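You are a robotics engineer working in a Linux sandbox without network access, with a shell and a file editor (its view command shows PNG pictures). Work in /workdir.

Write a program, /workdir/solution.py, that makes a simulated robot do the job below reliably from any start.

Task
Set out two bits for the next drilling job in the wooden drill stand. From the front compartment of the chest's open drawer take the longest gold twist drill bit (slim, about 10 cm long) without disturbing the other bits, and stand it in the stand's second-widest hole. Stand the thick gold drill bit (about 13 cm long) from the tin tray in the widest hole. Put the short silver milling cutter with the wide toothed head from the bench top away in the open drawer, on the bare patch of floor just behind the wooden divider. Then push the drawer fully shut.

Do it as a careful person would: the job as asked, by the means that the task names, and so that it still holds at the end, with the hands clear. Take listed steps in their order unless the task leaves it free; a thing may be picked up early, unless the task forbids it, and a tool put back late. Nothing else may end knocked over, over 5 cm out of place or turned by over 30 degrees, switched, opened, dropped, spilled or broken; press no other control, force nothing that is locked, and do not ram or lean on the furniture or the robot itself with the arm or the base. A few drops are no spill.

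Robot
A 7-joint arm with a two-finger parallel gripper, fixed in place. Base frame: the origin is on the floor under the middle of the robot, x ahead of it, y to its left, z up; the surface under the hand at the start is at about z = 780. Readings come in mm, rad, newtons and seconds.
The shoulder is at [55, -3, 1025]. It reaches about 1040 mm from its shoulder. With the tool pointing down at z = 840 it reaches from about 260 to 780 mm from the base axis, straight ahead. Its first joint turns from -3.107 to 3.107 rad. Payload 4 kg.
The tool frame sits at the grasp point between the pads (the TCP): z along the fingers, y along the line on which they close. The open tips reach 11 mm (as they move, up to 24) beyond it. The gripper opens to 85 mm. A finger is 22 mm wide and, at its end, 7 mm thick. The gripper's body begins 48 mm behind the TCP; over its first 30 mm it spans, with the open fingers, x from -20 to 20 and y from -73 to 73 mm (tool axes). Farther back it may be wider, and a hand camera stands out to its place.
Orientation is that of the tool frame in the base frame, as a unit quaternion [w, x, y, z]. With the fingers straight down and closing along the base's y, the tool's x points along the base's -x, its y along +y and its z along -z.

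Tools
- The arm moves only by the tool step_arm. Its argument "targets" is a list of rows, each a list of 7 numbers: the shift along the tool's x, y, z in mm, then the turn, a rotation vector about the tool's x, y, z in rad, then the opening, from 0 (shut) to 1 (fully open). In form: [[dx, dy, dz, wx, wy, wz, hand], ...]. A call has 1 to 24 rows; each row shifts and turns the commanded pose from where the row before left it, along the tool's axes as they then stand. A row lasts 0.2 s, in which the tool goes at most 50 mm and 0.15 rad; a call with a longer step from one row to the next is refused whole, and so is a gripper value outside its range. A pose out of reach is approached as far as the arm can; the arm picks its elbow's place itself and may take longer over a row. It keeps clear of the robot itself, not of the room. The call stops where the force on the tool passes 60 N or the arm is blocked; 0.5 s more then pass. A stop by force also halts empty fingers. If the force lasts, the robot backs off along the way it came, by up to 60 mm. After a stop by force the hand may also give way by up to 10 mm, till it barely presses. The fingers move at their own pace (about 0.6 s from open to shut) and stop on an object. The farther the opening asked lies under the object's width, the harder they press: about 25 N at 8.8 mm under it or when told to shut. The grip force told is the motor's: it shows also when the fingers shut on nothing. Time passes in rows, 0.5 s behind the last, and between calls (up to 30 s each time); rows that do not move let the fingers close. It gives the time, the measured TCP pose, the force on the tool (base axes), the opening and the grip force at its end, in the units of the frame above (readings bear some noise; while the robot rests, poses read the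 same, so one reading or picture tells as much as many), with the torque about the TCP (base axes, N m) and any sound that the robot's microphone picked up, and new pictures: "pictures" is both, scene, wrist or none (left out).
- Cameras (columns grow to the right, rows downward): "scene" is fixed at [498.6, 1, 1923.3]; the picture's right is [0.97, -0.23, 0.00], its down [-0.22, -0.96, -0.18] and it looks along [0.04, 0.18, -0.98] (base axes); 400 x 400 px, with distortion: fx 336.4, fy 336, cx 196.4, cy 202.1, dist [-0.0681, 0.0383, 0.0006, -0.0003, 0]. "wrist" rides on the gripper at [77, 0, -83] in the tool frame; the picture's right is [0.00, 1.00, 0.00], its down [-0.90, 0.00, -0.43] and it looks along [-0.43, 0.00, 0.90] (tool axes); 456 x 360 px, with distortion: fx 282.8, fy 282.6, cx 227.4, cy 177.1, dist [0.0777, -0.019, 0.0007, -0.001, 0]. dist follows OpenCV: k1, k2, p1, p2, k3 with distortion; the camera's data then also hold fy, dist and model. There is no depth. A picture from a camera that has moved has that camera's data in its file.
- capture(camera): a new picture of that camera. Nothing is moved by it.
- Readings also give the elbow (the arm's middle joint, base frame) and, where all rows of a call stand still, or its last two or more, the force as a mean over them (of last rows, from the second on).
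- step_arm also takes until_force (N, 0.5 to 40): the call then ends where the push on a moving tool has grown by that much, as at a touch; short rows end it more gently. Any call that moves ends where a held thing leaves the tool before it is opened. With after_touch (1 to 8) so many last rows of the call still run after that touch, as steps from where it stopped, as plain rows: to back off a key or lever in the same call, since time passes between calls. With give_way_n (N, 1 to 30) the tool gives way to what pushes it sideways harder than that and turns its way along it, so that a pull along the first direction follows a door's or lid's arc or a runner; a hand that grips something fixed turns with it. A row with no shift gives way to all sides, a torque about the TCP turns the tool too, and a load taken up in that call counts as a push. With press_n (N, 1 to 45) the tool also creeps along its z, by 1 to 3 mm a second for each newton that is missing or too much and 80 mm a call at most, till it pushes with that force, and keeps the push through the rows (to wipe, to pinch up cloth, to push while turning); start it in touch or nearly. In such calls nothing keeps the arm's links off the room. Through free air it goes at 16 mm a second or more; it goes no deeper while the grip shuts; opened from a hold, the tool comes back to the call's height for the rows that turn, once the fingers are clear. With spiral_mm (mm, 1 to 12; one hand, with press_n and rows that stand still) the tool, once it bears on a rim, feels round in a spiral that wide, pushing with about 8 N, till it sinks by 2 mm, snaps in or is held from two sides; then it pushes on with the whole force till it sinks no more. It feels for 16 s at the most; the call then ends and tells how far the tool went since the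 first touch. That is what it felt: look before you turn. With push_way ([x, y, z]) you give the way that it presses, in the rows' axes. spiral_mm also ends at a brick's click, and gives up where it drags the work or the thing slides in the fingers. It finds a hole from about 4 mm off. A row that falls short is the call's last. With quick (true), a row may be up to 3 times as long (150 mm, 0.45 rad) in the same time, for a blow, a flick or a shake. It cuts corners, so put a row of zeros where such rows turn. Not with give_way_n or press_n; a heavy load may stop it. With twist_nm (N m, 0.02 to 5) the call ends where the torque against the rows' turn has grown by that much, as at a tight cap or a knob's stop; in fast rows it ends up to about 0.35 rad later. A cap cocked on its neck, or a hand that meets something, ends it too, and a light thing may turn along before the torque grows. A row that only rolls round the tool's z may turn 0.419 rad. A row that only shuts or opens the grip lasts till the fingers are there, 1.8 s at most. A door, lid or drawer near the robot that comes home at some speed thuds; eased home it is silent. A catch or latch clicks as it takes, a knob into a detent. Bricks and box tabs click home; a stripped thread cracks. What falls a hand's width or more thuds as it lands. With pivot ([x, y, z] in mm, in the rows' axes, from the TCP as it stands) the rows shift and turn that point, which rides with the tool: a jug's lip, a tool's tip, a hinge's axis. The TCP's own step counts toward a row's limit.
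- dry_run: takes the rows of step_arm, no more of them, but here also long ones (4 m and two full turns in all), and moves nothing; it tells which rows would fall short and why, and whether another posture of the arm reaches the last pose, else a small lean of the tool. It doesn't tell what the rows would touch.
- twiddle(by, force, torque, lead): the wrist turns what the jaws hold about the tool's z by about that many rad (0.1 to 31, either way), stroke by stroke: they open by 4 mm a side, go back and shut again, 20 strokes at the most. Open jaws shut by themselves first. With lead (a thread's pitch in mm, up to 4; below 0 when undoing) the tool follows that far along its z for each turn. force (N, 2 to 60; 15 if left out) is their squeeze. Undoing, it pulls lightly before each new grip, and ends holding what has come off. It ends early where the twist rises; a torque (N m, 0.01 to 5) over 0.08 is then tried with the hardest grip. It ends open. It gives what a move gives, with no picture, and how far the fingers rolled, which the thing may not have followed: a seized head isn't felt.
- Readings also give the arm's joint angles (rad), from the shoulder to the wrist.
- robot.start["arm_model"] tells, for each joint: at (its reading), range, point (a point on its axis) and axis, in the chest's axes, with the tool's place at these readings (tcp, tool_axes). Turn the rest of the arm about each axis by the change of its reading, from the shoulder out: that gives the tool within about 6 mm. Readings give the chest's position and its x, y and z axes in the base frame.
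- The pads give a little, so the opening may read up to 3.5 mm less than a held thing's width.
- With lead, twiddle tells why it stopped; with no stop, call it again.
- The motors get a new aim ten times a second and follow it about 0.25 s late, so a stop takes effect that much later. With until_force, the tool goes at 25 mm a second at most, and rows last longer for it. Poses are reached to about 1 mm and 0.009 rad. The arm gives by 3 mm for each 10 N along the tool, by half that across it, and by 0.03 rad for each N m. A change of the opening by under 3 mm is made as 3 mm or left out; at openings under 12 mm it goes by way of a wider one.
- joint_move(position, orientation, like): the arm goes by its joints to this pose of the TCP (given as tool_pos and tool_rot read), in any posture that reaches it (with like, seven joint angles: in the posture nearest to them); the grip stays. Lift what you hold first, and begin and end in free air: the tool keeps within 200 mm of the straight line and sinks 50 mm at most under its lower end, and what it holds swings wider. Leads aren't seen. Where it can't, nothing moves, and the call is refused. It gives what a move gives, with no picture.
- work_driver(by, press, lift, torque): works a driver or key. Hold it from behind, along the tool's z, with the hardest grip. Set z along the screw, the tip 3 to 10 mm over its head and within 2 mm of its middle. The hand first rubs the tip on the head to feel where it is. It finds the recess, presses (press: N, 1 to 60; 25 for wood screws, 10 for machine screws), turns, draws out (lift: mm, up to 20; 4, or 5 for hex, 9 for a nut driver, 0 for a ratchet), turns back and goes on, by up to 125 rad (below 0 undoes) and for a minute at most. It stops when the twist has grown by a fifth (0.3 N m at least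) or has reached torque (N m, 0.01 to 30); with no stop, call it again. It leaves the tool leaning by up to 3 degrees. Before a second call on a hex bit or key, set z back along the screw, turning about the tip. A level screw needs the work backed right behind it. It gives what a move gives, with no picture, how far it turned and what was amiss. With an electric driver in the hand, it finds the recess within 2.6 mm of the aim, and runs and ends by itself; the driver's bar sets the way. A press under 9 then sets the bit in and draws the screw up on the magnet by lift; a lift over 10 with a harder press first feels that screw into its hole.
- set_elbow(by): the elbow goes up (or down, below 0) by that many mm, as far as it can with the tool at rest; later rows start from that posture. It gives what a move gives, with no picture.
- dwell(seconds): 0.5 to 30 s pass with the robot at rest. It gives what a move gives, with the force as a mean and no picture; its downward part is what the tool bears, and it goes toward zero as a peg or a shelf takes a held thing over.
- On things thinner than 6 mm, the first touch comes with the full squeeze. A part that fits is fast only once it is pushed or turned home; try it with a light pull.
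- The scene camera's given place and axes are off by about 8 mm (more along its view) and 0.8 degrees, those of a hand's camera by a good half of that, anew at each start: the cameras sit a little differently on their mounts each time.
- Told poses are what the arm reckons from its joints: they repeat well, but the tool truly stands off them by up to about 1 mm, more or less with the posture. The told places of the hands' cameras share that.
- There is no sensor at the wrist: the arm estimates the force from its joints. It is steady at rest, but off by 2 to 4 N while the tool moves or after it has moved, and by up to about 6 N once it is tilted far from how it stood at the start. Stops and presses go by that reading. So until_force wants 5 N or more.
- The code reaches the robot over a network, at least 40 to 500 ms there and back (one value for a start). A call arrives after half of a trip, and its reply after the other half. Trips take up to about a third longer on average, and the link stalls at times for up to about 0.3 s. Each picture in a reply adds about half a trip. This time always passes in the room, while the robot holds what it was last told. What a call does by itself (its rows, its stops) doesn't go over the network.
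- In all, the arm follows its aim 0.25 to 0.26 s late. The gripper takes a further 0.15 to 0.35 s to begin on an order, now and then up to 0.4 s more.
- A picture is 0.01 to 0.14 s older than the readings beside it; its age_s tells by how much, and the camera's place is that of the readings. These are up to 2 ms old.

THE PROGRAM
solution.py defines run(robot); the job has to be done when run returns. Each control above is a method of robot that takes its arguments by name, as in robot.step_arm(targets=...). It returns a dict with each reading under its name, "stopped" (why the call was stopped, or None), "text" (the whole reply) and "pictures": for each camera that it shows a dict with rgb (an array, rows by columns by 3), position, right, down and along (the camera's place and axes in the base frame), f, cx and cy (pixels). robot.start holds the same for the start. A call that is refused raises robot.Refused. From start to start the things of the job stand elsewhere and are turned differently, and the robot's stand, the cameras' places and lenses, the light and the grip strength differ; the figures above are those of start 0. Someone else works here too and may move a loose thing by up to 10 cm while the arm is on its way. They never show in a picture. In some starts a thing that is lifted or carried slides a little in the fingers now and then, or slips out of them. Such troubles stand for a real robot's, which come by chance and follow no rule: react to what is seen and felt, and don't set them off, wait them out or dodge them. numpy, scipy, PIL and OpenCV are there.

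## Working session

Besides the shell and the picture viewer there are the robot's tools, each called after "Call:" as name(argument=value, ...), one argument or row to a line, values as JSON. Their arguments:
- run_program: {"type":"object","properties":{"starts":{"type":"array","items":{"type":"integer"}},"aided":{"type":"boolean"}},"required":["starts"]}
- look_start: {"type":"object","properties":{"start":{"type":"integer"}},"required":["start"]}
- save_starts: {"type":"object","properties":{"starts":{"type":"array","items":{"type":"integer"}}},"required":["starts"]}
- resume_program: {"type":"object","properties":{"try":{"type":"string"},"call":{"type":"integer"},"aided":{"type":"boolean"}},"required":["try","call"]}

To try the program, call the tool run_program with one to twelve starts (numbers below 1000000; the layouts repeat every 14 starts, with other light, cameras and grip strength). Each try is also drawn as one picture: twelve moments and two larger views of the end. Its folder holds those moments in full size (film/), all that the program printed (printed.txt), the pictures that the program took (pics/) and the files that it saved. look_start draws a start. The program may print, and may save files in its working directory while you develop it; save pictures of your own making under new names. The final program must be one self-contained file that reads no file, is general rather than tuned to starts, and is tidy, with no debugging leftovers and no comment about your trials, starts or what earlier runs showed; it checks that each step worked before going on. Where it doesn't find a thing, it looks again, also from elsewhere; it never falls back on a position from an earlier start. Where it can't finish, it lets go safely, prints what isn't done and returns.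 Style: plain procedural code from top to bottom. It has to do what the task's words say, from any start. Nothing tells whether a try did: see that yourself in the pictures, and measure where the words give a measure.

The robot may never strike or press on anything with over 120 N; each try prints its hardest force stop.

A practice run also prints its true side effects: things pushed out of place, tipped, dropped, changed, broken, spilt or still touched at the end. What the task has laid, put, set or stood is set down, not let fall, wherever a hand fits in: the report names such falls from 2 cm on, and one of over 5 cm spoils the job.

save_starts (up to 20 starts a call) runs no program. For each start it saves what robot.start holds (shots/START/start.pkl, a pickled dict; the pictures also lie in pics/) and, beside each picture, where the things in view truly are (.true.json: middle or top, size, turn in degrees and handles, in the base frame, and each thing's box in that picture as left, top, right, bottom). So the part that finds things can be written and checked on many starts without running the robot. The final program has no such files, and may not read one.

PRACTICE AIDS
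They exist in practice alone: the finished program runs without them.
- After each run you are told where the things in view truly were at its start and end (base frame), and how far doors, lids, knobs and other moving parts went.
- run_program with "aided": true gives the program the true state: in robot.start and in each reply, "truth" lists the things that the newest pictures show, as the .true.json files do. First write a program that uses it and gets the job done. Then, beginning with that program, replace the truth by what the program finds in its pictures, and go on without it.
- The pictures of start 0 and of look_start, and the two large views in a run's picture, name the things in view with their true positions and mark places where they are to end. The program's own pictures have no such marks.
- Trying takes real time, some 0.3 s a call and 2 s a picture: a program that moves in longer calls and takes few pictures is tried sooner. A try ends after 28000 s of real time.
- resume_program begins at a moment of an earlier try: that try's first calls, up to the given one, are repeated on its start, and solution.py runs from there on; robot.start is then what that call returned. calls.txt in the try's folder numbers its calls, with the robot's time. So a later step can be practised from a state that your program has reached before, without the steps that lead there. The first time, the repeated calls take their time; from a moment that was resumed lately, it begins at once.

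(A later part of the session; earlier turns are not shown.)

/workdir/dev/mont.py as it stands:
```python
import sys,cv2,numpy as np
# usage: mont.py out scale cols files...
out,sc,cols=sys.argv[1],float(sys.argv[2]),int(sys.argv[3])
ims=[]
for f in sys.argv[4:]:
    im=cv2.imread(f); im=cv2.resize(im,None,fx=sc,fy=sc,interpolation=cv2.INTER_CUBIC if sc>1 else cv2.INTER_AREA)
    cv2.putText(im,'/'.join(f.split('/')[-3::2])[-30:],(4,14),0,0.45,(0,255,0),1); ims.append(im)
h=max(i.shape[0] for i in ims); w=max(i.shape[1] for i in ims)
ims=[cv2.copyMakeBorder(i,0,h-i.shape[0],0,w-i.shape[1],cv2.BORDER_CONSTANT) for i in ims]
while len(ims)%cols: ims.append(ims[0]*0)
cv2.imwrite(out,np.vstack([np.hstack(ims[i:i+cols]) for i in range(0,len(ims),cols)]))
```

View /workdir/dev/tmp.png

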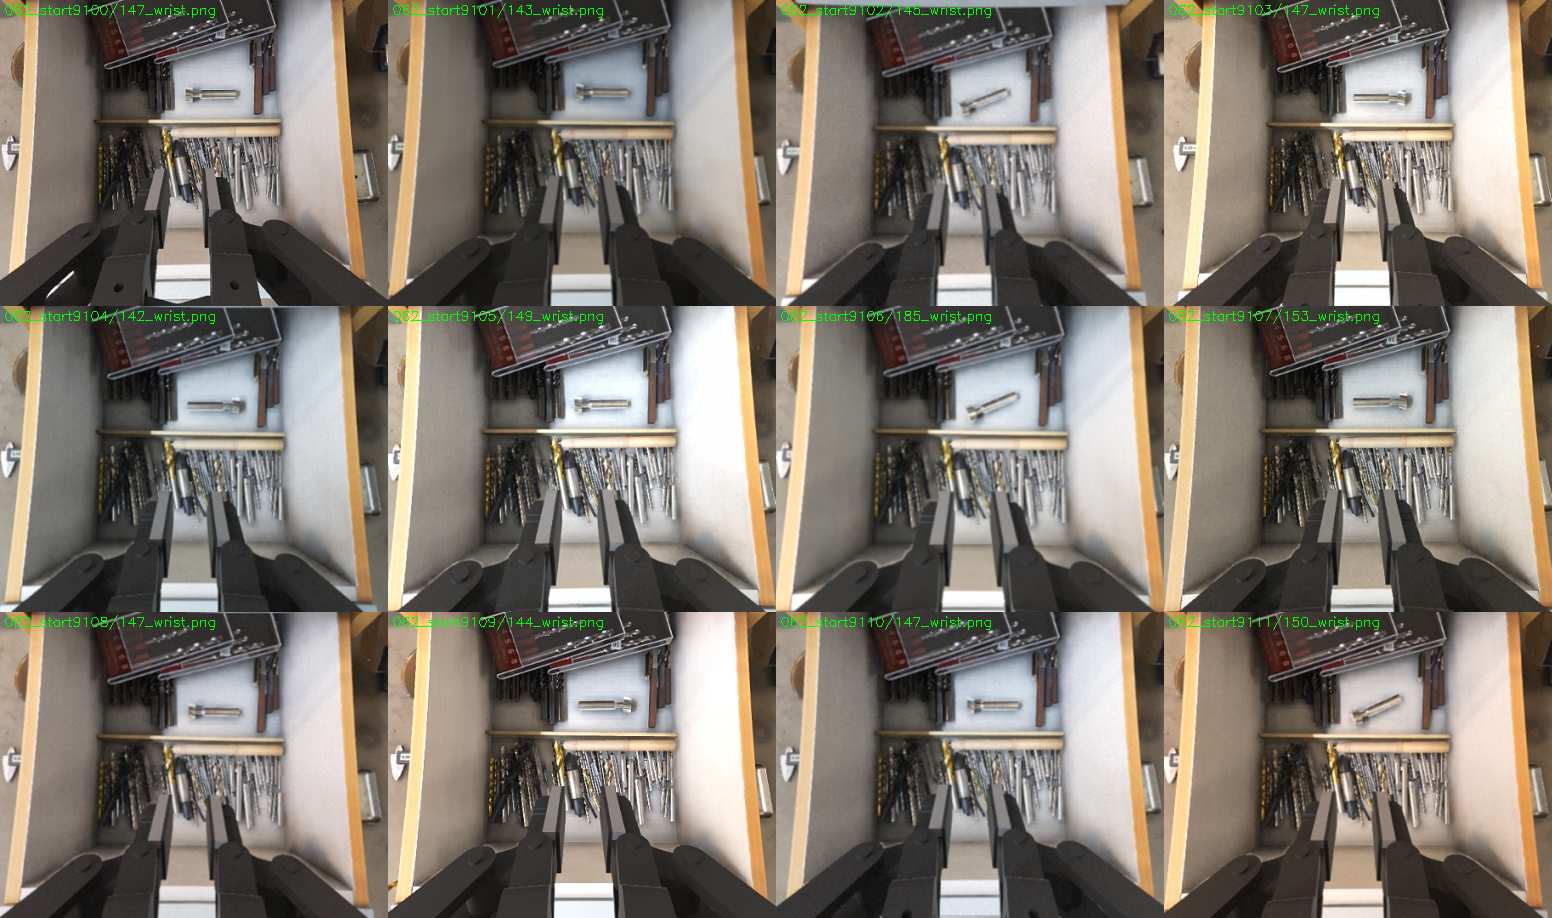

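Call:
run_program(
  starts=[9112,9113,23450,23451,23452,23453,23454,23455,23456,23459,23462,23463],
)

```text
start 9112: the program ran to its end; ended at 288 s after 120 calls; force stops 0; side effects: none; picture: runs/064_start9112/film.png
truly, at the start (base frame, mm): 6.8 mm twist drill bit middle [606.0, 211.0, 1015.0], turned -42.0 degrees; 8 mm hole of the drill stand top [451.0, 445.0, 790.0], turned 80.0 degrees; used 10 mm twist drill bit middle [634.0, -162.0, 789.0], turned -84.0 degrees; 10 mm hole of the drill stand top [456.0, 475.0, 790.0], turned 80.0 degrees; T-slot mill middle [478.0, 109.0, 788.0], turned 158.0 degrees; drill drawer back compartment top [722.0, 122.0, 1005.0], turned -90.0 degrees; drill drawer middle [689.0, 150.0, 1051.0], slid to 232.0 (shut 0.0, open 285.0); steel dowel pin middle [593.0, 34.0, 1008.0], turned -3.0 degrees; thread tap middle [606.0, 46.0, 1010.0], turned -4.0 degrees; spotting drill middle [598.0, 76.0, 1009.0], turned 4.0 degrees; end mill middle [612.0, 65.0, 1007.0], turned 8.0 degrees; spotting drill middle [617.0, 87.0, 1009.0], turned -1.0 degrees; countersink middle [648.0, 37.0, 1008.0], turned -1.0 degrees; stub drill bit middle [610.0, 112.0, 1013.0], turned 7.0 degrees; thread tap middle [643.0, 55.0, 1007.0], turned 9.0 degrees; centre drill middle [649.0, 49.0, 1007.0], turned 5.0 degrees
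truly, at the end (base frame, mm): 8 mm hole of the drill stand top [451.0, 446.0, 790.0], turned 80.0 degrees; used 10 mm twist drill bit middle [456.0, 475.0, 856.0], turned 83.0 degrees; 10 mm hole of the drill stand top [456.0, 475.0, 790.0], turned 80.0 degrees; drill drawer middle [921.0, 150.0, 1051.0], slid to 0.0 (shut 0.0, open 285.0); hand tool drawer middle [921.0, 150.0, 1198.0], slid to 0.0 (shut 0.0, open 285.0); ear defenders middle [950.0, 150.0, 1346.0], turned -75.0 degrees; odds and ends drawer middle [919.0, 150.0, 874.0], slid to 0.0 (shut 0.0, open 285.0); centre punch middle [650.0, 20.0, 785.0], turned -22.0 degrees; left eye shield middle [804.0, -223.0, 995.0], turned to -0.0 degrees (shut 0.0, open 95.0); digital caliper middle [670.0, 445.0, 784.0], turned -90.0 degrees
truly, parts that move: drill drawer slides from 0 (shut) to 285 (open) mm: 232 at the start, -0 to 232 on the way, 0 at the end; caliper slider slides from 0 (shut) to 140 (open) mm: 0 at the start, 0 to 0 on the way, 0 at the end; left eye shield turns from 0 (shut) to 95 (open) degrees: -0 at the start, -0 to -0 on the way, -0 at the end; left tool rest slides from 0 (shut) to 14 (open) mm: 0 at the start, 0 to 0 on the way, 0 at the end; left tool rest knob turns from 0 (shut) to 90 (open) degrees: 0 at the start, 0 to 0 on the way, 0 at the end; parts scale tare button slides from 0 (shut) to 2 (open) mm: -0 at the start, -0 to -0 on the way, -0 at the end; hand tool drawer slides from 0 (shut) to 285 (open) mm: 0 at the start, 0 to 0 on the way, 0 at the end; odds and ends drawer slides from 0 (shut) to 285 (open) mm: 0 at the start, 0 to 0 on the way, 0 at the end
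Done.

start 9113: the program ran to its end; ended at 260 s after 126 calls; force stops 0; side effects: none; picture: runs/064_start9113/film.png
truly, at the start (base frame, mm): 6.8 mm twist drill bit middle [606.0, 311.0, 1015.0], turned -42.0 degrees; 8 mm hole of the drill stand top [434.0, 515.0, 790.0], turned 63.0 degrees; used 10 mm twist drill bit middle [634.0, -62.0, 789.0], turned -84.0 degrees; 10 mm hole of the drill stand top [447.0, 541.0, 790.0], turned 63.0 degrees; T-slot mill middle [412.0, 208.0, 788.0], turned -23.0 degrees; drill drawer back compartment top [722.0, 222.0, 1005.0], turned -90.0 degrees; drill drawer middle [689.0, 250.0, 1051.0], slid to 232.0 (shut 0.0, open 285.0); stub drill bit middle [610.0, 212.0, 1013.0], turned 7.0 degrees; corner rounding mill middle [618.0, 259.0, 1012.0], turned 11.0 degrees; spotting drill middle [617.0, 187.0, 1009.0], turned -1.0 degrees; end mill middle [630.0, 275.0, 1010.0], turned 10.0 degrees; centre drill middle [636.0, 196.0, 1008.0], turned 2.0 degrees; thread tap middle [642.0, 165.0, 1007.0], turned 9.0 degrees; centre drill middle [647.0, 310.0, 1010.0], turned 11.0 degrees; countersink middle [650.0, 175.0, 1007.0], turned 7.0 degrees; countersink middle [648.0, 161.0, 1007.0], turned 9.0 degrees
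truly, at the end (base frame, mm): 6.8 mm twist drill bit middle [433.0, 515.0, 837.0], turned 156.0 degrees; 8 mm hole of the drill stand top [434.0, 514.0, 790.0], turned 63.0 degrees; used 10 mm twist drill bit middle [448.0, 541.0, 856.0], turned 68.0 degrees; 10 mm hole of the drill stand top [448.0, 541.0, 790.0], turned 63.0 degrees; drill drawer middle [921.0, 250.0, 1051.0], slid to 0.0 (shut 0.0, open 285.0); hand tool drawer middle [921.0, 250.0, 1198.0], slid to 0.0 (shut 0.0, open 285.0); ear defenders middle [950.0, 250.0, 1346.0], turned -75.0 degrees; odds and ends drawer middle [919.0, 250.0, 874.0], slid to 0.0 (shut 0.0, open 285.0); centre punch middle [650.0, 120.0, 785.0], turned -22.0 degrees; left eye shield middle [804.0, -123.0, 995.0], turned to -0.0 degrees (shut 0.0, open 95.0); digital caliper middle [670.0, 545.0, 784.0], turned -90.0 degrees
truly, parts that move: drill drawer slides from 0 (shut) to 285 (open) mm: 232 at the start, -0 to 232 on the way, 0 at the end; caliper slider slides from 0 (shut) to 140 (open) mm: 0 at the start, 0 to 0 on the way, 0 at the end; parts scale tare button slides from 0 (shut) to 2 (open) mm: -0 at the start, -0 to -0 on the way, -0 at the end; left eye shield turns from 0 (shut) to 95 (open) degrees: -0 at the start, -0 to -0 on the way, -0 at the end; left tool rest slides from 0 (shut) to 14 (open) mm: 0 at the start, 0 to 0 on the way, 0 at the end; hand tool drawer slides from 0 (shut) to 285 (open) mm: 0 at the start, 0 to 0 on the way, 0 at the end; odds and ends drawer slides from 0 (shut) to 285 (open) mm: 0 at the start, 0 to 0 on the way, 0 at the end
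Done.

start 23450: the program ran to its end; ended at 302 s after 139 calls; force stops 0; side effects: none; picture: runs/064_start23450/film.png
truly, at the start (base frame, mm): 6.8 mm twist drill bit middle [556.0, 261.0, 1015.0], turned -42.0 degrees; 8 mm hole of the drill stand top [402.0, 415.0, 790.0], turned -77.0 degrees; used 10 mm twist drill bit middle [584.0, -112.0, 789.0], turned -84.0 degrees; 10 mm hole of the drill stand top [408.0, 385.0, 790.0], turned -77.0 degrees; T-slot mill middle [337.0, 145.0, 788.0], turned -55.0 degrees; drill drawer middle [639.0, 200.0, 1051.0], slid to 232.0 (shut 0.0, open 285.0)
truly, at the end (base frame, mm): 6.8 mm twist drill bit middle [404.0, 414.0, 837.0], turned -102.0 degrees; 8 mm hole of the drill stand top [405.0, 416.0, 790.0], turned -76.0 degrees; used 10 mm twist drill bit middle [412.0, 386.0, 856.0], turned -79.0 degrees; 10 mm hole of the drill stand top [412.0, 387.0, 790.0], turned -76.0 degrees; drill drawer middle [871.0, 200.0, 1051.0], slid to 0.0 (shut 0.0, open 285.0); hand tool drawer middle [871.0, 200.0, 1198.0], slid to 0.0 (shut 0.0, open 285.0); ear defenders middle [900.0, 200.0, 1346.0], turned -75.0 degrees; odds and ends drawer middle [869.0, 200.0, 874.0], slid to 0.0 (shut 0.0, open 285.0); centre punch middle [600.0, 70.0, 785.0], turned -22.0 degrees; left eye shield middle [754.0, -173.0, 995.0], turned to -0.0 degrees (shut 0.0, open 95.0); digital caliper middle [620.0, 495.0, 784.0], turned -90.0 degrees
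truly, parts that move: drill drawer slides from 0 (shut) to 285 (open) mm: 232 at the start, -0 to 232 on the way, 0 at the end; caliper slider slides from 0 (shut) to 140 (open) mm: 0 at the start, 0 to 0 on the way, 0 at the end; 3-8 mm drill case lid turns from 0 (shut) to 150 (open) degrees: -0 at the start, -0 to -0 on the way, -0 at the end; left eye shield turns from 0 (shut) to 95 (open) degrees: -0 at the start, -0 to -0 on the way, -0 at the end; left tool rest slides from 0 (shut) to 14 (open) mm: 0 at the start, 0 to 0 on the way, 0 at the end; left tool rest knob turns from 0 (shut) to 90 (open) degrees: 0 at the start, 0 to 0 on the way, 0 at the end; grinding wheels turns from 0 (shut) to 360 (open) degrees: 0 at the start, 0 to 0 on the way, 0 at the end; hand tool drawer slides from 0 (shut) to 285 (open) mm: 0 at the start, 0 to 0 on the way, 0 at the end
Done.

start 23451: the program ran to its end; ended at 259 s after 130 calls; force stops 0; side effects: none; picture: runs/064_start23451/film.png
truly, at the start (base frame, mm): 6.8 mm twist drill bit middle [556.0, 311.0, 1015.0], turned -42.0 degrees; 8 mm hole of the drill stand top [380.0, 525.0, 790.0], turned 53.0 degrees; used 10 mm twist drill bit middle [584.0, -62.0, 789.0], turned -84.0 degrees; 10 mm hole of the drill stand top [398.0, 549.0, 790.0], turned 53.0 degrees; T-slot mill middle [371.0, 196.0, 788.0], turned 75.0 degrees; drill drawer middle [639.0, 250.0, 1051.0], slid to 232.0 (shut 0.0, open 285.0); 4 mm twist drill bit middle [326.0, 453.0, 827.0], turned -128.0 degrees; 3.5 mm twist drill bit middle [566.0, 345.0, 1007.0], turned 4.0 degrees; 5 mm twist drill bit middle [344.0, 477.0, 833.0], turned 1.0 degrees; 3.5 mm twist drill bit middle [566.0, 315.0, 1007.0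], turned 10.0 degrees; 3.5 mm twist drill bit middle [566.0, 300.0, 1007.0], turned 11.0 degrees; 5 mm twist drill bit middle [567.0, 357.0, 1007.0], turned 1.0 degrees; 5.5 mm twist drill bit middle [568.0, 334.0, 1008.0], turned 9.0 degrees; 9 mm twist drill bit middle [573.0, 339.0, 1015.0], turned -22.0 degrees; 5.5 mm twist drill bit middle [570.0, 328.0, 1008.0], turned 9.0 degrees; 5.5 mm twist drill bit middle [569.0, 350.0, 1008.0], turned 4.0 degrees
truly, at the end (base frame, mm): 6.8 mm twist drill bit middle [378.0, 524.0, 837.0], turned -174.0 degrees; 8 mm hole of the drill stand top [379.0, 524.0, 790.0], turned 53.0 degrees; used 10 mm twist drill bit middle [397.0, 548.0, 856.0], turned 57.0 degrees; 10 mm hole of the drill stand top [397.0, 548.0, 790.0], turned 53.0 degrees; drill drawer middle [871.0, 250.0, 1051.0], slid to 0.0 (shut 0.0, open 285.0); hand tool drawer middle [871.0, 250.0, 1198.0], slid to 0.0 (shut 0.0, open 285.0); ear defenders middle [900.0, 250.0, 1346.0], turned -75.0 degrees; odds and ends drawer middle [869.0, 250.0, 874.0], slid to 0.0 (shut 0.0, open 285.0); centre punch middle [600.0, 120.0, 785.0], turned -22.0 degrees; left eye shield middle [754.0, -123.0, 995.0], turned to -0.0 degrees (shut 0.0, open 95.0); digital caliper middle [620.0, 545.0, 784.0], turned -90.0 degrees
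truly, parts that move: drill drawer slides from 0 (shut) to 285 (open) mm: 232 at the start, -0 to 232 on the way, 0 at the end; caliper slider slides from 0 (shut) to 140 (open) mm: 0 at the start, 0 to 0 on the way, 0 at the end; 3-7 mm drill case lid turns from 0 (shut) to 150 (open) degrees: -0 at the start, -0 to -0 on the way, -0 at the end; left eye shield turns from 0 (shut) to 95 (open) degrees: -0 at the start, -0 to -0 on the way, -0 at the end; left tool rest slides from 0 (shut) to 14 (open) mm: 0 at the start, 0 to 0 on the way, 0 at the end; left tool rest knob turns from 0 (shut) to 90 (open) degrees: 0 at the start, 0 to 0 on the way, 0 at the end; 3-8 mm drill case lid turns from 0 (shut) to 150 (open) degrees: -0 at the start, -0 to -0 on the way, -0 at the end; hand tool drawer slides from 0 (shut) to 285 (open) mm: 0 at the start, 0 to 0 on the way, 0 at the end
Done.

start 23452: the program ran to its end; ended at 256 s after 120 calls; force stops 0; side effects: none; picture: runs/064_start23452/film.png
truly, at the start (base frame, mm): 8 mm hole of the drill stand top [355.0, 482.0, 790.0], turned 128.0 degrees; used 10 mm twist drill bit middle [584.0, -112.0, 789.0], turned -84.0 degrees; 10 mm hole of the drill stand top [336.0, 505.0, 790.0], turned 128.0 degrees; T-slot mill middle [412.0, 131.0, 788.0], turned 137.0 degrees; drill drawer back compartment top [672.0, 172.0, 1005.0], turned -90.0 degrees; drill drawer middle [639.0, 200.0, 1051.0], slid to 232.0 (shut 0.0, open 285.0); 5 mm twist drill bit middle [391.0, 434.0, 833.0], turned 75.0 degrees; 4 mm twist drill bit middle [410.0, 410.0, 827.0], turned -53.0 degrees; corner rounding mill middle [568.0, 209.0, 1012.0], turned 11.0 degrees
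truly, at the end (base frame, mm): 6.8 mm twist drill bit middle [355.0, 487.0, 837.0], turned 158.0 degrees; 8 mm hole of the drill stand top [356.0, 487.0, 790.0], turned 126.0 degrees; used 10 mm twist drill bit middle [339.0, 511.0, 856.0], turned 128.0 degrees; 10 mm hole of the drill stand top [339.0, 511.0, 790.0], turned 126.0 degrees; drill drawer middle [871.0, 200.0, 1051.0], slid to 0.0 (shut 0.0, open 285.0); hand tool drawer middle [871.0, 200.0, 1198.0], slid to 0.0 (shut 0.0, open 285.0); ear defenders middle [900.0, 200.0, 1346.0], turned -75.0 degrees; odds and ends drawer middle [869.0, 200.0, 874.0], slid to 0.0 (shut 0.0, open 285.0); centre punch middle [600.0, 70.0, 785.0], turned -22.0 degrees; left eye shield middle [754.0, -173.0, 995.0], turned to -0.0 degrees (shut 0.0, open 95.0); digital caliper middle [620.0, 495.0, 784.0], turned -90.0 degrees
truly, parts that move: drill drawer slides from 0 (shut) to 285 (open) mm: 232 at the start, -0 to 232 on the way, 0 at the end; parts scale tare button slides from 0 (shut) to 2 (open) mm: -0 at the start, -0 to -0 on the way, -0 at the end; caliper slider slides from 0 (shut) to 140 (open) mm: 0 at the start, 0 to 0 on the way, 0 at the end; left eye shield turns from 0 (shut) to 95 (open) degrees: -0 at the start, -0 to -0 on the way, -0 at the end; left tool rest slides from 0 (shut) to 14 (open) mm: 0 at the start, 0 to 0 on the way, 0 at the end; grinder switch turns from -7 (shut) to 7 (open) degrees: -7 at the start, -7 to -7 on the way, -7 at the end; hand tool drawer slides from 0 (shut) to 285 (open) mm: 0 at the start, 0 to 0 on the way, 0 at the end; odds and ends drawer slides from 0 (shut) to 285 (open) mm: 0 at the start, 0 to 0 on the way, 0 at the end
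Done.

start 23453: the program ran to its end; ended at 287 s after 128 calls; force stops 0; side effects: none; picture: runs/064_start23453/film.png
truly, at the start (base frame, mm): 6.8 mm twist drill bit middle [556.0, 311.0, 1015.0], turned -42.0 degrees; 8 mm hole of the drill stand top [380.0, 470.0, 790.0], turned -90.0 degrees; used 10 mm twist drill bit middle [584.0, -62.0, 789.0], turned -84.0 degrees; 10 mm hole of the drill stand top [380.0, 440.0, 790.0], turned -90.0 degrees; T-slot mill middle [395.0, 179.0, 788.0], turned 60.0 degrees; drill drawer back compartment top [672.0, 222.0, 1005.0], turned -90.0 degrees; drill drawer middle [639.0, 250.0, 1051.0], slid to 232.0 (shut 0.0, open 285.0); countersink middle [598.0, 138.0, 1008.0], turned -1.0 degrees; thread tap middle [593.0, 155.0, 1007.0], turned 9.0 degrees; centre drill middle [599.0, 150.0, 1007.0], turned 5.0 degrees; spotting drill middle [567.0, 187.0, 1009.0], turned -1.0 degrees; thread tap middle [592.0, 165.0, 1007.0], turned 9.0 degrees; countersink middle [598.0, 161.0, 1007.0], turned 9.0 degrees; stub drill bit middle [560.0, 212.0, 1013.0], turned 7.0 degrees; wooden cap middle [618.0, 162.0, 1017.0], turned 34.0 degrees; countersink middle [600.0, 175.0, 1007.0], turned 8.0 degrees
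truly, at the end (base frame, mm): 6.8 mm twist drill bit middle [378.0, 465.0, 837.0], turned 138.0 degrees; 8 mm hole of the drill stand top [379.0, 464.0, 790.0], turned -90.0 degrees; used 10 mm twist drill bit middle [379.0, 434.0, 856.0], turned -94.0 degrees; 10 mm hole of the drill stand top [379.0, 434.0, 790.0], turned -90.0 degrees; drill drawer middle [871.0, 250.0, 1051.0], slid to 0.0 (shut 0.0, open 285.0); hand tool drawer middle [871.0, 250.0, 1198.0], slid to 0.0 (shut 0.0, open 285.0); ear defenders middle [900.0, 250.0, 1346.0], turned -75.0 degrees; odds and ends drawer middle [869.0, 250.0, 874.0], slid to 0.0 (shut 0.0, open 285.0); centre punch middle [600.0, 120.0, 785.0], turned -22.0 degrees; left eye shield middle [754.0, -123.0, 995.0], turned to -0.0 degrees (shut 0.0, open 95.0); digital caliper middle [619.0, 545.0, 784.0], turned -90.0 degrees
truly, parts that move: drill drawer slides from 0 (shut) to 285 (open) mm: 232 at the start, -0 to 232 on the way, 0 at the end; caliper slider slides from 0 (shut) to 140 (open) mm: 0 at the start, 0 to 0 on the way, 0 at the end; parts scale tare button slides from 0 (shut) to 2 (open) mm: -0 at the start, -0 to -0 on the way, -0 at the end; left eye shield turns from 0 (shut) to 95 (open) degrees: -0 at the start, -0 to -0 on the way, -0 at the end; left tool rest slides from 0 (shut) to 14 (open) mm: 0 at the start, 0 to 0 on the way, 0 at the end; hand tool drawer slides from 0 (shut) to 285 (open) mm: 0 at the start, 0 to 0 on the way, 0 at the end; odds and ends drawer slides from 0 (shut) to 285 (open) mm: 0 at the start, 0 to 0 on the way, 0 at the end
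Done.

start 23454: the program ran to its end; ended at 528 s after 252 calls; force stops 0; side effects: none; picture: runs/064_start23454/film.png
truly, at the start (base frame, mm): 6.8 mm twist drill bit middle [556.0, 261.0, 1015.0], turned -42.0 degrees; 8 mm hole of the drill stand top [351.0, 463.0, 790.0], turned 173.0 degrees; used 10 mm twist drill bit middle [584.0, -112.0, 789.0], turned -84.0 degrees; 10 mm hole of the drill stand top [321.0, 467.0, 790.0], turned 173.0 degrees; T-slot mill middle [417.0, 162.0, 788.0], turned -112.0 degrees; drill drawer back compartment top [672.0, 172.0, 1005.0], turned -90.0 degrees; drill drawer middle [639.0, 200.0, 1051.0], slid to 232.0 (shut 0.0, open 285.0); stub drill bit middle [560.0, 162.0, 1013.0], turned 7.0 degrees; 3 mm twist drill bit middle [544.0, 196.0, 1009.0], turned 11.0 degrees; spotting drill middle [567.0, 137.0, 1009.0], turned -1.0 degrees; 4 mm twist drill bit middle [557.0, 186.0, 1010.0], turned 22.0 degrees; transfer punch middle [571.0, 151.0, 1006.0], turned -171.0 degrees; reamer middle [566.0, 178.0, 1008.0], turned 15.0 degrees; countersink middle [582.0, 157.0, 1008.0], turned 9.0 degrees; centre drill middle [586.0, 146.0, 1008.0], turned 2.0 degrees; corner rounding mill middle [568.0, 209.0, 1012.0], turned 11.0 degrees
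truly, at the end (base frame, mm): 6.8 mm twist drill bit middle [354.0, 466.0, 837.0], turned -51.0 degrees; 8 mm hole of the drill stand top [353.0, 467.0, 790.0], turned 172.0 degrees; used 10 mm twist drill bit middle [323.0, 471.0, 856.0], turned 175.0 degrees; 10 mm hole of the drill stand top [323.0, 471.0, 790.0], turned 172.0 degrees; drill drawer middle [871.0, 200.0, 1051.0], slid to 0.0 (shut 0.0, open 285.0); hand tool drawer middle [871.0, 200.0, 1198.0], slid to 0.0 (shut 0.0, open 285.0); ear defenders middle [900.0, 200.0, 1346.0], turned -75.0 degrees; odds and ends drawer middle [869.0, 200.0, 874.0], slid to 0.0 (shut 0.0, open 285.0); centre punch middle [600.0, 70.0, 785.0], turned -22.0 degrees; left eye shield middle [754.0, -173.0, 995.0], turned to -0.0 degrees (shut 0.0, open 95.0); digital caliper middle [619.0, 495.0, 784.0], turned -90.0 degrees
truly, parts that move: drill drawer slides from 0 (shut) to 285 (open) mm: 232 at the start, -0 to 232 on the way, 0 at the end; caliper slider slides from 0 (shut) to 140 (open) mm: 0 at the start, 0 to 0 on the way, 0 at the end; parts scale tare button slides from 0 (shut) to 2 (open) mm: -0 at the start, -0 to -0 on the way, -0 at the end; left eye shield turns from 0 (shut) to 95 (open) degrees: -0 at the start, -0 to -0 on the way, -0 at the end; left tool rest slides from 0 (shut) to 14 (open) mm: 0 at the start, 0 to 0 on the way, 0 at the end; left tool rest knob turns from 0 (shut) to 90 (open) degrees: 0 at the start, 0 to 0 on the way, 0 at the end; hand tool drawer slides from 0 (shut) to 285 (open) mm: 0 at the start, 0 to 0 on the way, 0 at the end; odds and ends drawer slides from 0 (shut) to 285 (open) mm: 0 at the start, 0 to 0 on the way, 0 at the end
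A try failed because the bit has shifted in the fingers.
A try failed because the bit has shifted in the fingers.
A try failed because the bit has shifted in the fingers.
A try failed because the bit has shifted in the fingers.
Done.

start 23455: the program ran to its end; ended at 275 s after 125 calls; force stops 0; side effects: none; picture: runs/064_start23455/film.png
truly, at the start (base frame, mm): 8 mm hole of the drill stand top [367.0, 515.0, 790.0], turned 167.0 degrees; used 10 mm twist drill bit middle [584.0, -62.0, 789.0], turned -84.0 degrees; 10 mm hole of the drill stand top [338.0, 521.0, 790.0], turned 167.0 degrees; T-slot mill middle [355.0, 193.0, 788.0], turned -115.0 degrees; drill drawer back compartment top [672.0, 222.0, 1005.0], turned -90.0 degrees; drill drawer middle [639.0, 250.0, 1051.0], slid to 232.0 (shut 0.0, open 285.0); stub drill bit middle [560.0, 212.0, 1013.0], turned 7.0 degrees; spotting drill middle [567.0, 187.0, 1009.0], turned -1.0 degrees; centre drill middle [586.0, 196.0, 1008.0], turned 2.0 degrees; corner rounding mill middle [568.0, 259.0, 1012.0], turned 11.0 degrees; wooden cap middle [618.0, 162.0, 1017.0], turned 34.0 degrees; end mill middle [580.0, 275.0, 1010.0], turned 10.0 degrees; wooden tube middle [618.0, 228.0, 1016.0], turned 34.0 degrees; rusty lathe tool bit middle [697.0, 154.0, 1009.0], turned -3.0 degrees; rusty stub drill bit middle [711.0, 144.0, 1009.0], turned -1.0 degrees; roughing end mill middle [688.0, 279.0, 1010.0], turned 1.0 degrees
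truly, at the end (base frame, mm): 6.8 mm twist drill bit middle [368.0, 513.0, 837.0], turned 31.0 degrees; 8 mm hole of the drill stand top [367.0, 513.0, 790.0], turned 168.0 degrees; used 10 mm twist drill bit middle [337.0, 519.0, 856.0], turned 165.0 degrees; 10 mm hole of the drill stand top [337.0, 519.0, 790.0], turned 168.0 degrees; drill drawer middle [871.0, 250.0, 1051.0], slid to 0.0 (shut 0.0, open 285.0); hand tool drawer middle [871.0, 250.0, 1198.0], slid to 0.0 (shut 0.0, open 285.0); ear defenders middle [900.0, 250.0, 1346.0], turned -75.0 degrees; odds and ends drawer middle [869.0, 250.0, 874.0], slid to 0.0 (shut 0.0, open 285.0); centre punch middle [600.0, 120.0, 785.0], turned -22.0 degrees; left eye shield middle [754.0, -123.0, 995.0], turned to -0.0 degrees (shut 0.0, open 95.0); digital caliper middle [620.0, 545.0, 784.0], turned -90.0 degrees
truly, parts that move: drill drawer slides from 0 (shut) to 285 (open) mm: 232 at the start, -0 to 232 on the way, 0 at the end; parts scale tare button slides from 0 (shut) to 2 (open) mm: -0 at the start, -0 to -0 on the way, -0 at the end; caliper slider slides from 0 (shut) to 140 (open) mm: 0 at the start, 0 to 0 on the way, 0 at the end; left eye shield turns from 0 (shut) to 95 (open) degrees: -0 at the start, -0 to -0 on the way, -0 at the end; left tool rest slides from 0 (shut) to 14 (open) mm: 0 at the start, 0 to 0 on the way, 0 at the end; grinder switch turns from -7 (shut) to 7 (open) degrees: -7 at the start, -7 to -7 on the way, -7 at the end; hand tool drawer slides from 0 (shut) to 285 (open) mm: 0 at the start, 0 to 0 on the way, 0 at the end; odds and ends drawer slides from 0 (shut) to 285 (open) mm: 0 at the start, 0 to 0 on the way, 0 at the end
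Done.

start 23456: the program ran to its end; ended at 289 s after 122 calls; force stops 0; side effects: none; picture: runs/064_start23456/film.png
truly, at the start (base frame, mm): 6.8 mm twist drill bit middle [556.0, 211.0, 1015.0], turned -42.0 degrees; 8 mm hole of the drill stand top [360.0, 418.0, 790.0], turned 169.0 degrees; used 10 mm twist drill bit middle [584.0, -162.0, 789.0], turned -84.0 degrees; 10 mm hole of the drill stand top [330.0, 424.0, 790.0], turned 169.0 degrees; T-slot mill middle [409.0, 100.0, 788.0], turned 100.0 degrees; drill drawer middle [639.0, 150.0, 1051.0], slid to 232.0 (shut 0.0, open 285.0); 4.5 mm twist drill bit middle [568.0, 266.0, 1007.0], turned 1.0 degrees; 9 mm twist drill bit middle [573.0, 239.0, 1015.0], turned -22.0 degrees; 5.5 mm twist drill bit middle [569.0, 250.0, 1008.0], turned 4.0 degrees; 5.5 mm twist drill bit middle [568.0, 234.0, 1008.0], turned 9.0 degrees; 5.5 mm twist drill bit middle [570.0, 229.0, 1008.0], turned 9.0 degrees; corner rounding mill middle [568.0, 159.0, 1012.0], turned 11.0 degrees; end mill middle [580.0, 175.0, 1010.0], turned 10.0 degrees; stub drill bit middle [560.0, 112.0, 1013.0], turned 7.0 degrees; centre drill middle [597.0, 210.0, 1010.0], turned 11.0 degrees; 3.5 mm twist drill bit middle [590.0, 153.0, 1007.0], turned 13.0 degrees
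truly, at the end (base frame, mm): 6.8 mm twist drill bit middle [362.0, 424.0, 837.0], turned 31.0 degrees; 8 mm hole of the drill stand top [360.0, 423.0, 790.0], turned 167.0 degrees; used 10 mm twist drill bit middle [331.0, 430.0, 856.0], turned 164.0 degrees; 10 mm hole of the drill stand top [331.0, 430.0, 790.0], turned 167.0 degrees; drill drawer middle [871.0, 150.0, 1051.0], slid to 0.0 (shut 0.0, open 285.0); hand tool drawer middle [871.0, 150.0, 1198.0], slid to 0.0 (shut 0.0, open 285.0); ear defenders middle [900.0, 150.0, 1346.0], turned -75.0 degrees; odds and ends drawer middle [869.0, 150.0, 874.0], slid to 0.0 (shut 0.0, open 285.0); centre punch middle [600.0, 20.0, 785.0], turned -22.0 degrees; left eye shield middle [754.0, -223.0, 995.0], turned to -0.0 degrees (shut 0.0, open 95.0); digital caliper middle [619.0, 445.0, 784.0], turned -90.0 degrees
truly, parts that move: drill drawer slides from 0 (shut) to 285 (open) mm: 232 at the start, -0 to 232 on the way, 0 at the end; parts scale tare button slides from 0 (shut) to 2 (open) mm: -0 at the start, -0 to -0 on the way, -0 at the end; caliper slider slides from 0 (shut) to 140 (open) mm: 0 at the start, 0 to 0 on the way, 0 at the end; left eye shield turns from 0 (shut) to 95 (open) degrees: -0 at the start, -0 to -0 on the way, -0 at the end; left tool rest slides from 0 (shut) to 14 (open) mm: 0 at the start, 0 to 0 on the way, 0 at the end; left tool rest knob turns from 0 (shut) to 90 (open) degrees: 0 at the start, 0 to 0 on the way, 0 at the end; hand tool drawer slides from 0 (shut) to 285 (open) mm: 0 at the start, 0 to 0 on the way, 0 at the end; odds and ends drawer slides from 0 (shut) to 285 (open) mm: 0 at the start, 0 to 0 on the way, 0 at the end
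Done.

start 23459: the program ran to its end; ended at 261 s after 125 calls; force stops 0; side effects: none; picture: runs/064_start23459/film.png
truly, at the start (base frame, mm): 6.8 mm twist drill bit middle [556.0, 311.0, 1015.0], turned -42.0 degrees; 8 mm hole of the drill stand top [398.0, 528.0, 790.0], turned 73.0 degrees; used 10 mm twist drill bit middle [584.0, -62.0, 789.0], turned -84.0 degrees; 10 mm hole of the drill stand top [407.0, 556.0, 790.0], turned 73.0 degrees; T-slot mill middle [393.0, 190.0, 788.0], turned -23.0 degrees; drill drawer back compartment top [672.0, 222.0, 1005.0], turned -90.0 degrees; drill drawer middle [639.0, 250.0, 1051.0], slid to 232.0 (shut 0.0, open 285.0); 4 mm twist drill bit middle [371.0, 442.0, 827.0], turned -108.0 degrees; 5 mm twist drill bit middle [380.0, 470.0, 833.0], turned 21.0 degrees
truly, at the end (base frame, mm): 8 mm hole of the drill stand top [397.0, 527.0, 790.0], turned 73.0 degrees; used 10 mm twist drill bit middle [406.0, 556.0, 856.0], turned 77.0 degrees; 10 mm hole of the drill stand top [406.0, 556.0, 790.0], turned 73.0 degrees; drill drawer middle [871.0, 250.0, 1051.0], slid to 0.0 (shut 0.0, open 285.0); hand tool drawer middle [871.0, 250.0, 1198.0], slid to 0.0 (shut 0.0, open 285.0); ear defenders middle [900.0, 250.0, 1346.0], turned -75.0 degrees; odds and ends drawer middle [869.0, 250.0, 874.0], slid to 0.0 (shut 0.0, open 285.0); centre punch middle [600.0, 120.0, 785.0], turned -22.0 degrees; left eye shield middle [754.0, -123.0, 995.0], turned to -0.0 degrees (shut 0.0, open 95.0); digital caliper middle [619.0, 545.0, 784.0], turned -90.0 degrees
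truly, parts that move: drill drawer slides from 0 (shut) to 285 (open) mm: 232 at the start, -0 to 232 on the way, 0 at the end; caliper slider slides from 0 (shut) to 140 (open) mm: 0 at the start, 0 to 0 on the way, 0 at the end; left eye shield turns from 0 (shut) to 95 (open) degrees: -0 at the start, -0 to -0 on the way, -0 at the end; left tool rest slides from 0 (shut) to 14 (open) mm: 0 at the start, 0 to 0 on the way, 0 at the end; left tool rest knob turns from 0 (shut) to 90 (open) degrees: 0 at the start, 0 to 0 on the way, 0 at the end; hand tool drawer slides from 0 (shut) to 285 (open) mm: 0 at the start, 0 to 0 on the way, 0 at the end; odds and ends drawer slides from 0 (shut) to 285 (open) mm: 0 at the start, 0 to 0 on the way, 0 at the end
Done.

start 23462: the program ran to its end; ended at 299 s after 126 calls; force stops 0; side effects: none; picture: runs/064_start23462/film.png
truly, at the start (base frame, mm): 6.8 mm twist drill bit middle [606.0, 211.0, 1015.0], turned -42.0 degrees; 8 mm hole of the drill stand top [451.0, 445.0, 790.0], turned 80.0 degrees; used 10 mm twist drill bit middle [634.0, -162.0, 789.0], turned -84.0 degrees; 10 mm hole of the drill stand top [456.0, 475.0, 790.0], turned 80.0 degrees; T-slot mill middle [478.0, 109.0, 788.0], turned 158.0 degrees; drill drawer back compartment top [722.0, 122.0, 1005.0], turned -90.0 degrees; drill drawer middle [689.0, 150.0, 1051.0], slid to 232.0 (shut 0.0, open 285.0); steel dowel pin middle [593.0, 34.0, 1008.0], turned -3.0 degrees; centre finder middle [597.0, 41.0, 1007.0], turned -7.0 degrees; thread tap middle [606.0, 46.0, 1010.0], turned -4.0 degrees; spotting drill middle [598.0, 76.0, 1009.0], turned 4.0 degrees; end mill middle [612.0, 65.0, 1007.0], turned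 8.0 degrees; spotting drill middle [617.0, 87.0, 1009.0], turned -1.0 degrees; stub drill bit middle [610.0, 112.0, 1013.0], turned 7.0 degrees; thread tap middle [646.0, 33.0, 1007.0], turned -1.0 degrees; thread tap middle [644.0, 42.0, 1007.0], turned -2.0 degrees
truly, at the end (base frame, mm): 8 mm hole of the drill stand top [451.0, 444.0, 790.0], turned 80.0 degrees; used 10 mm twist drill bit middle [457.0, 473.0, 856.0], turned 86.0 degrees; 10 mm hole of the drill stand top [457.0, 473.0, 790.0], turned 80.0 degrees; drill drawer middle [921.0, 150.0, 1051.0], slid to 0.0 (shut 0.0, open 285.0); hand tool drawer middle [921.0, 150.0, 1198.0], slid to 0.0 (shut 0.0, open 285.0); ear defenders middle [950.0, 150.0, 1346.0], turned -75.0 degrees; odds and ends drawer middle [919.0, 150.0, 874.0], slid to 0.0 (shut 0.0, open 285.0); centre punch middle [650.0, 20.0, 785.0], turned -22.0 degrees; left eye shield middle [804.0, -223.0, 995.0], turned to -0.0 degrees (shut 0.0, open 95.0); digital caliper middle [670.0, 445.0, 784.0], turned -90.0 degrees
truly, parts that move: drill drawer slides from 0 (shut) to 285 (open) mm: 232 at the start, -0 to 232 on the way, 0 at the end; parts scale tare button slides from 0 (shut) to 2 (open) mm: -0 at the start, -0 to -0 on the way, -0 at the end; caliper slider slides from 0 (shut) to 140 (open) mm: 0 at the start, 0 to 0 on the way, 0 at the end; left eye shield turns from 0 (shut) to 95 (open) degrees: -0 at the start, -0 to -0 on the way, -0 at the end; left tool rest slides from 0 (shut) to 14 (open) mm: 0 at the start, 0 to 0 on the way, 0 at the end; left tool rest knob turns from 0 (shut) to 90 (open) degrees: 0 at the start, 0 to 0 on the way, 0 at the end; hand tool drawer slides from 0 (shut) to 285 (open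) mm: 0 at the start, 0 to 0 on the way, 0 at the end; odds and ends drawer slides from 0 (shut) to 285 (open) mm: 0 at the start, 0 to 0 on the way, 0 at the end
Done.

start 23463: the program ran to its end; ended at 250 s after 122 calls; force stops 0; side effects: none; picture: runs/064_start23463/film.png
truly, at the start (base frame, mm): 6.8 mm twist drill bit middle [606.0, 311.0, 1015.0], turned -42.0 degrees; 8 mm hole of the drill stand top [434.0, 515.0, 790.0], turned 63.0 degrees; used 10 mm twist drill bit middle [634.0, -62.0, 789.0], turned -84.0 degrees; 10 mm hole of the drill stand top [447.0, 541.0, 790.0], turned 63.0 degrees; T-slot mill middle [412.0, 208.0, 788.0], turned -23.0 degrees; drill drawer back compartment top [722.0, 222.0, 1005.0], turned -90.0 degrees; drill drawer middle [689.0, 250.0, 1051.0], slid to 232.0 (shut 0.0, open 285.0); stub drill bit middle [610.0, 212.0, 1013.0], turned 7.0 degrees; corner rounding mill middle [618.0, 259.0, 1012.0], turned 11.0 degrees
truly, at the end (base frame, mm): 6.8 mm twist drill bit middle [432.0, 513.0, 837.0], turned 173.0 degrees; 8 mm hole of the drill stand top [433.0, 512.0, 790.0], turned 63.0 degrees; used 10 mm twist drill bit middle [447.0, 539.0, 856.0], turned 68.0 degrees; 10 mm hole of the drill stand top [447.0, 539.0, 790.0], turned 63.0 degrees; drill drawer middle [921.0, 250.0, 1051.0], slid to 0.0 (shut 0.0, open 285.0); hand tool drawer middle [921.0, 250.0, 1198.0], slid to 0.0 (shut 0.0, open 285.0); ear defenders middle [950.0, 250.0, 1346.0], turned -75.0 degrees; odds and ends drawer middle [919.0, 250.0, 874.0], slid to 0.0 (shut 0.0, open 285.0); centre punch middle [650.0, 120.0, 785.0], turned -22.0 degrees; left eye shield middle [804.0, -123.0, 995.0],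 turned to -0.0 degrees (shut 0.0, open 95.0); digital caliper middle [670.0, 545.0, 784.0], turned -90.0 degrees
truly, parts that move: drill drawer slides from 0 (shut) to 285 (open) mm: 232 at the start, -0 to 232 on the way, 0 at the end; parts scale tare button slides from 0 (shut) to 2 (open) mm: -0 at the start, -0 to -0 on the way, -0 at the end; caliper slider slides from 0 (shut) to 140 (open) mm: 0 at the start, 0 to 0 on the way, 0 at the end; left eye shield turns from 0 (shut) to 95 (open) degrees: -0 at the start, -0 to -0 on the way, -0 at the end; left tool rest slides from 0 (shut) to 14 (open) mm: 0 at the start, 0 to 0 on the way, 0 at the end; left tool rest knob turns from 0 (shut) to 90 (open) degrees: 0 at the start, 0 to 0 on the way, 0 at the end; hand tool drawer slides from 0 (shut) to 285 (open) mm: 0 at the start, 0 to 0 on the way, 0 at the end; odds and ends drawer slides from 0 (shut) to 285 (open) mm: 0 at the start, 0 to 0 on the way, 0 at the end
Done.
```

```bash
cd /workdir; python3 dev/mont.py dev/tmp.png 0.7 5 $(for s in 9112 23459 23462; do ls runs/064_start$s/pics/*_wrist.png | tail -9 | sed -n '1p;5p'; done; for r in runs/064_start*; do ls $r/pics/*_wrist.png | tail -1; done); python3 dev/mont.py dev/tmp2.png 0.5 7 $(ls runs/064_start23454/pics/*_wrist.png | tail -n +10); ls runs/064_start23454/pics/*_wrist.png | xargs -n1 basename | cut -c1-3 | tr '\n' ' '
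```

```text
000 005 008 012 015 018 023 025 028 031 041 045 047 057 061 063 075 089 093 097 100 102 106 118 123 125 134 139 141 153 165 169 173 176 178 181 192 195 197 202 213 220 222 225 228 238 242 244 249 260 263 267 269 286 
```

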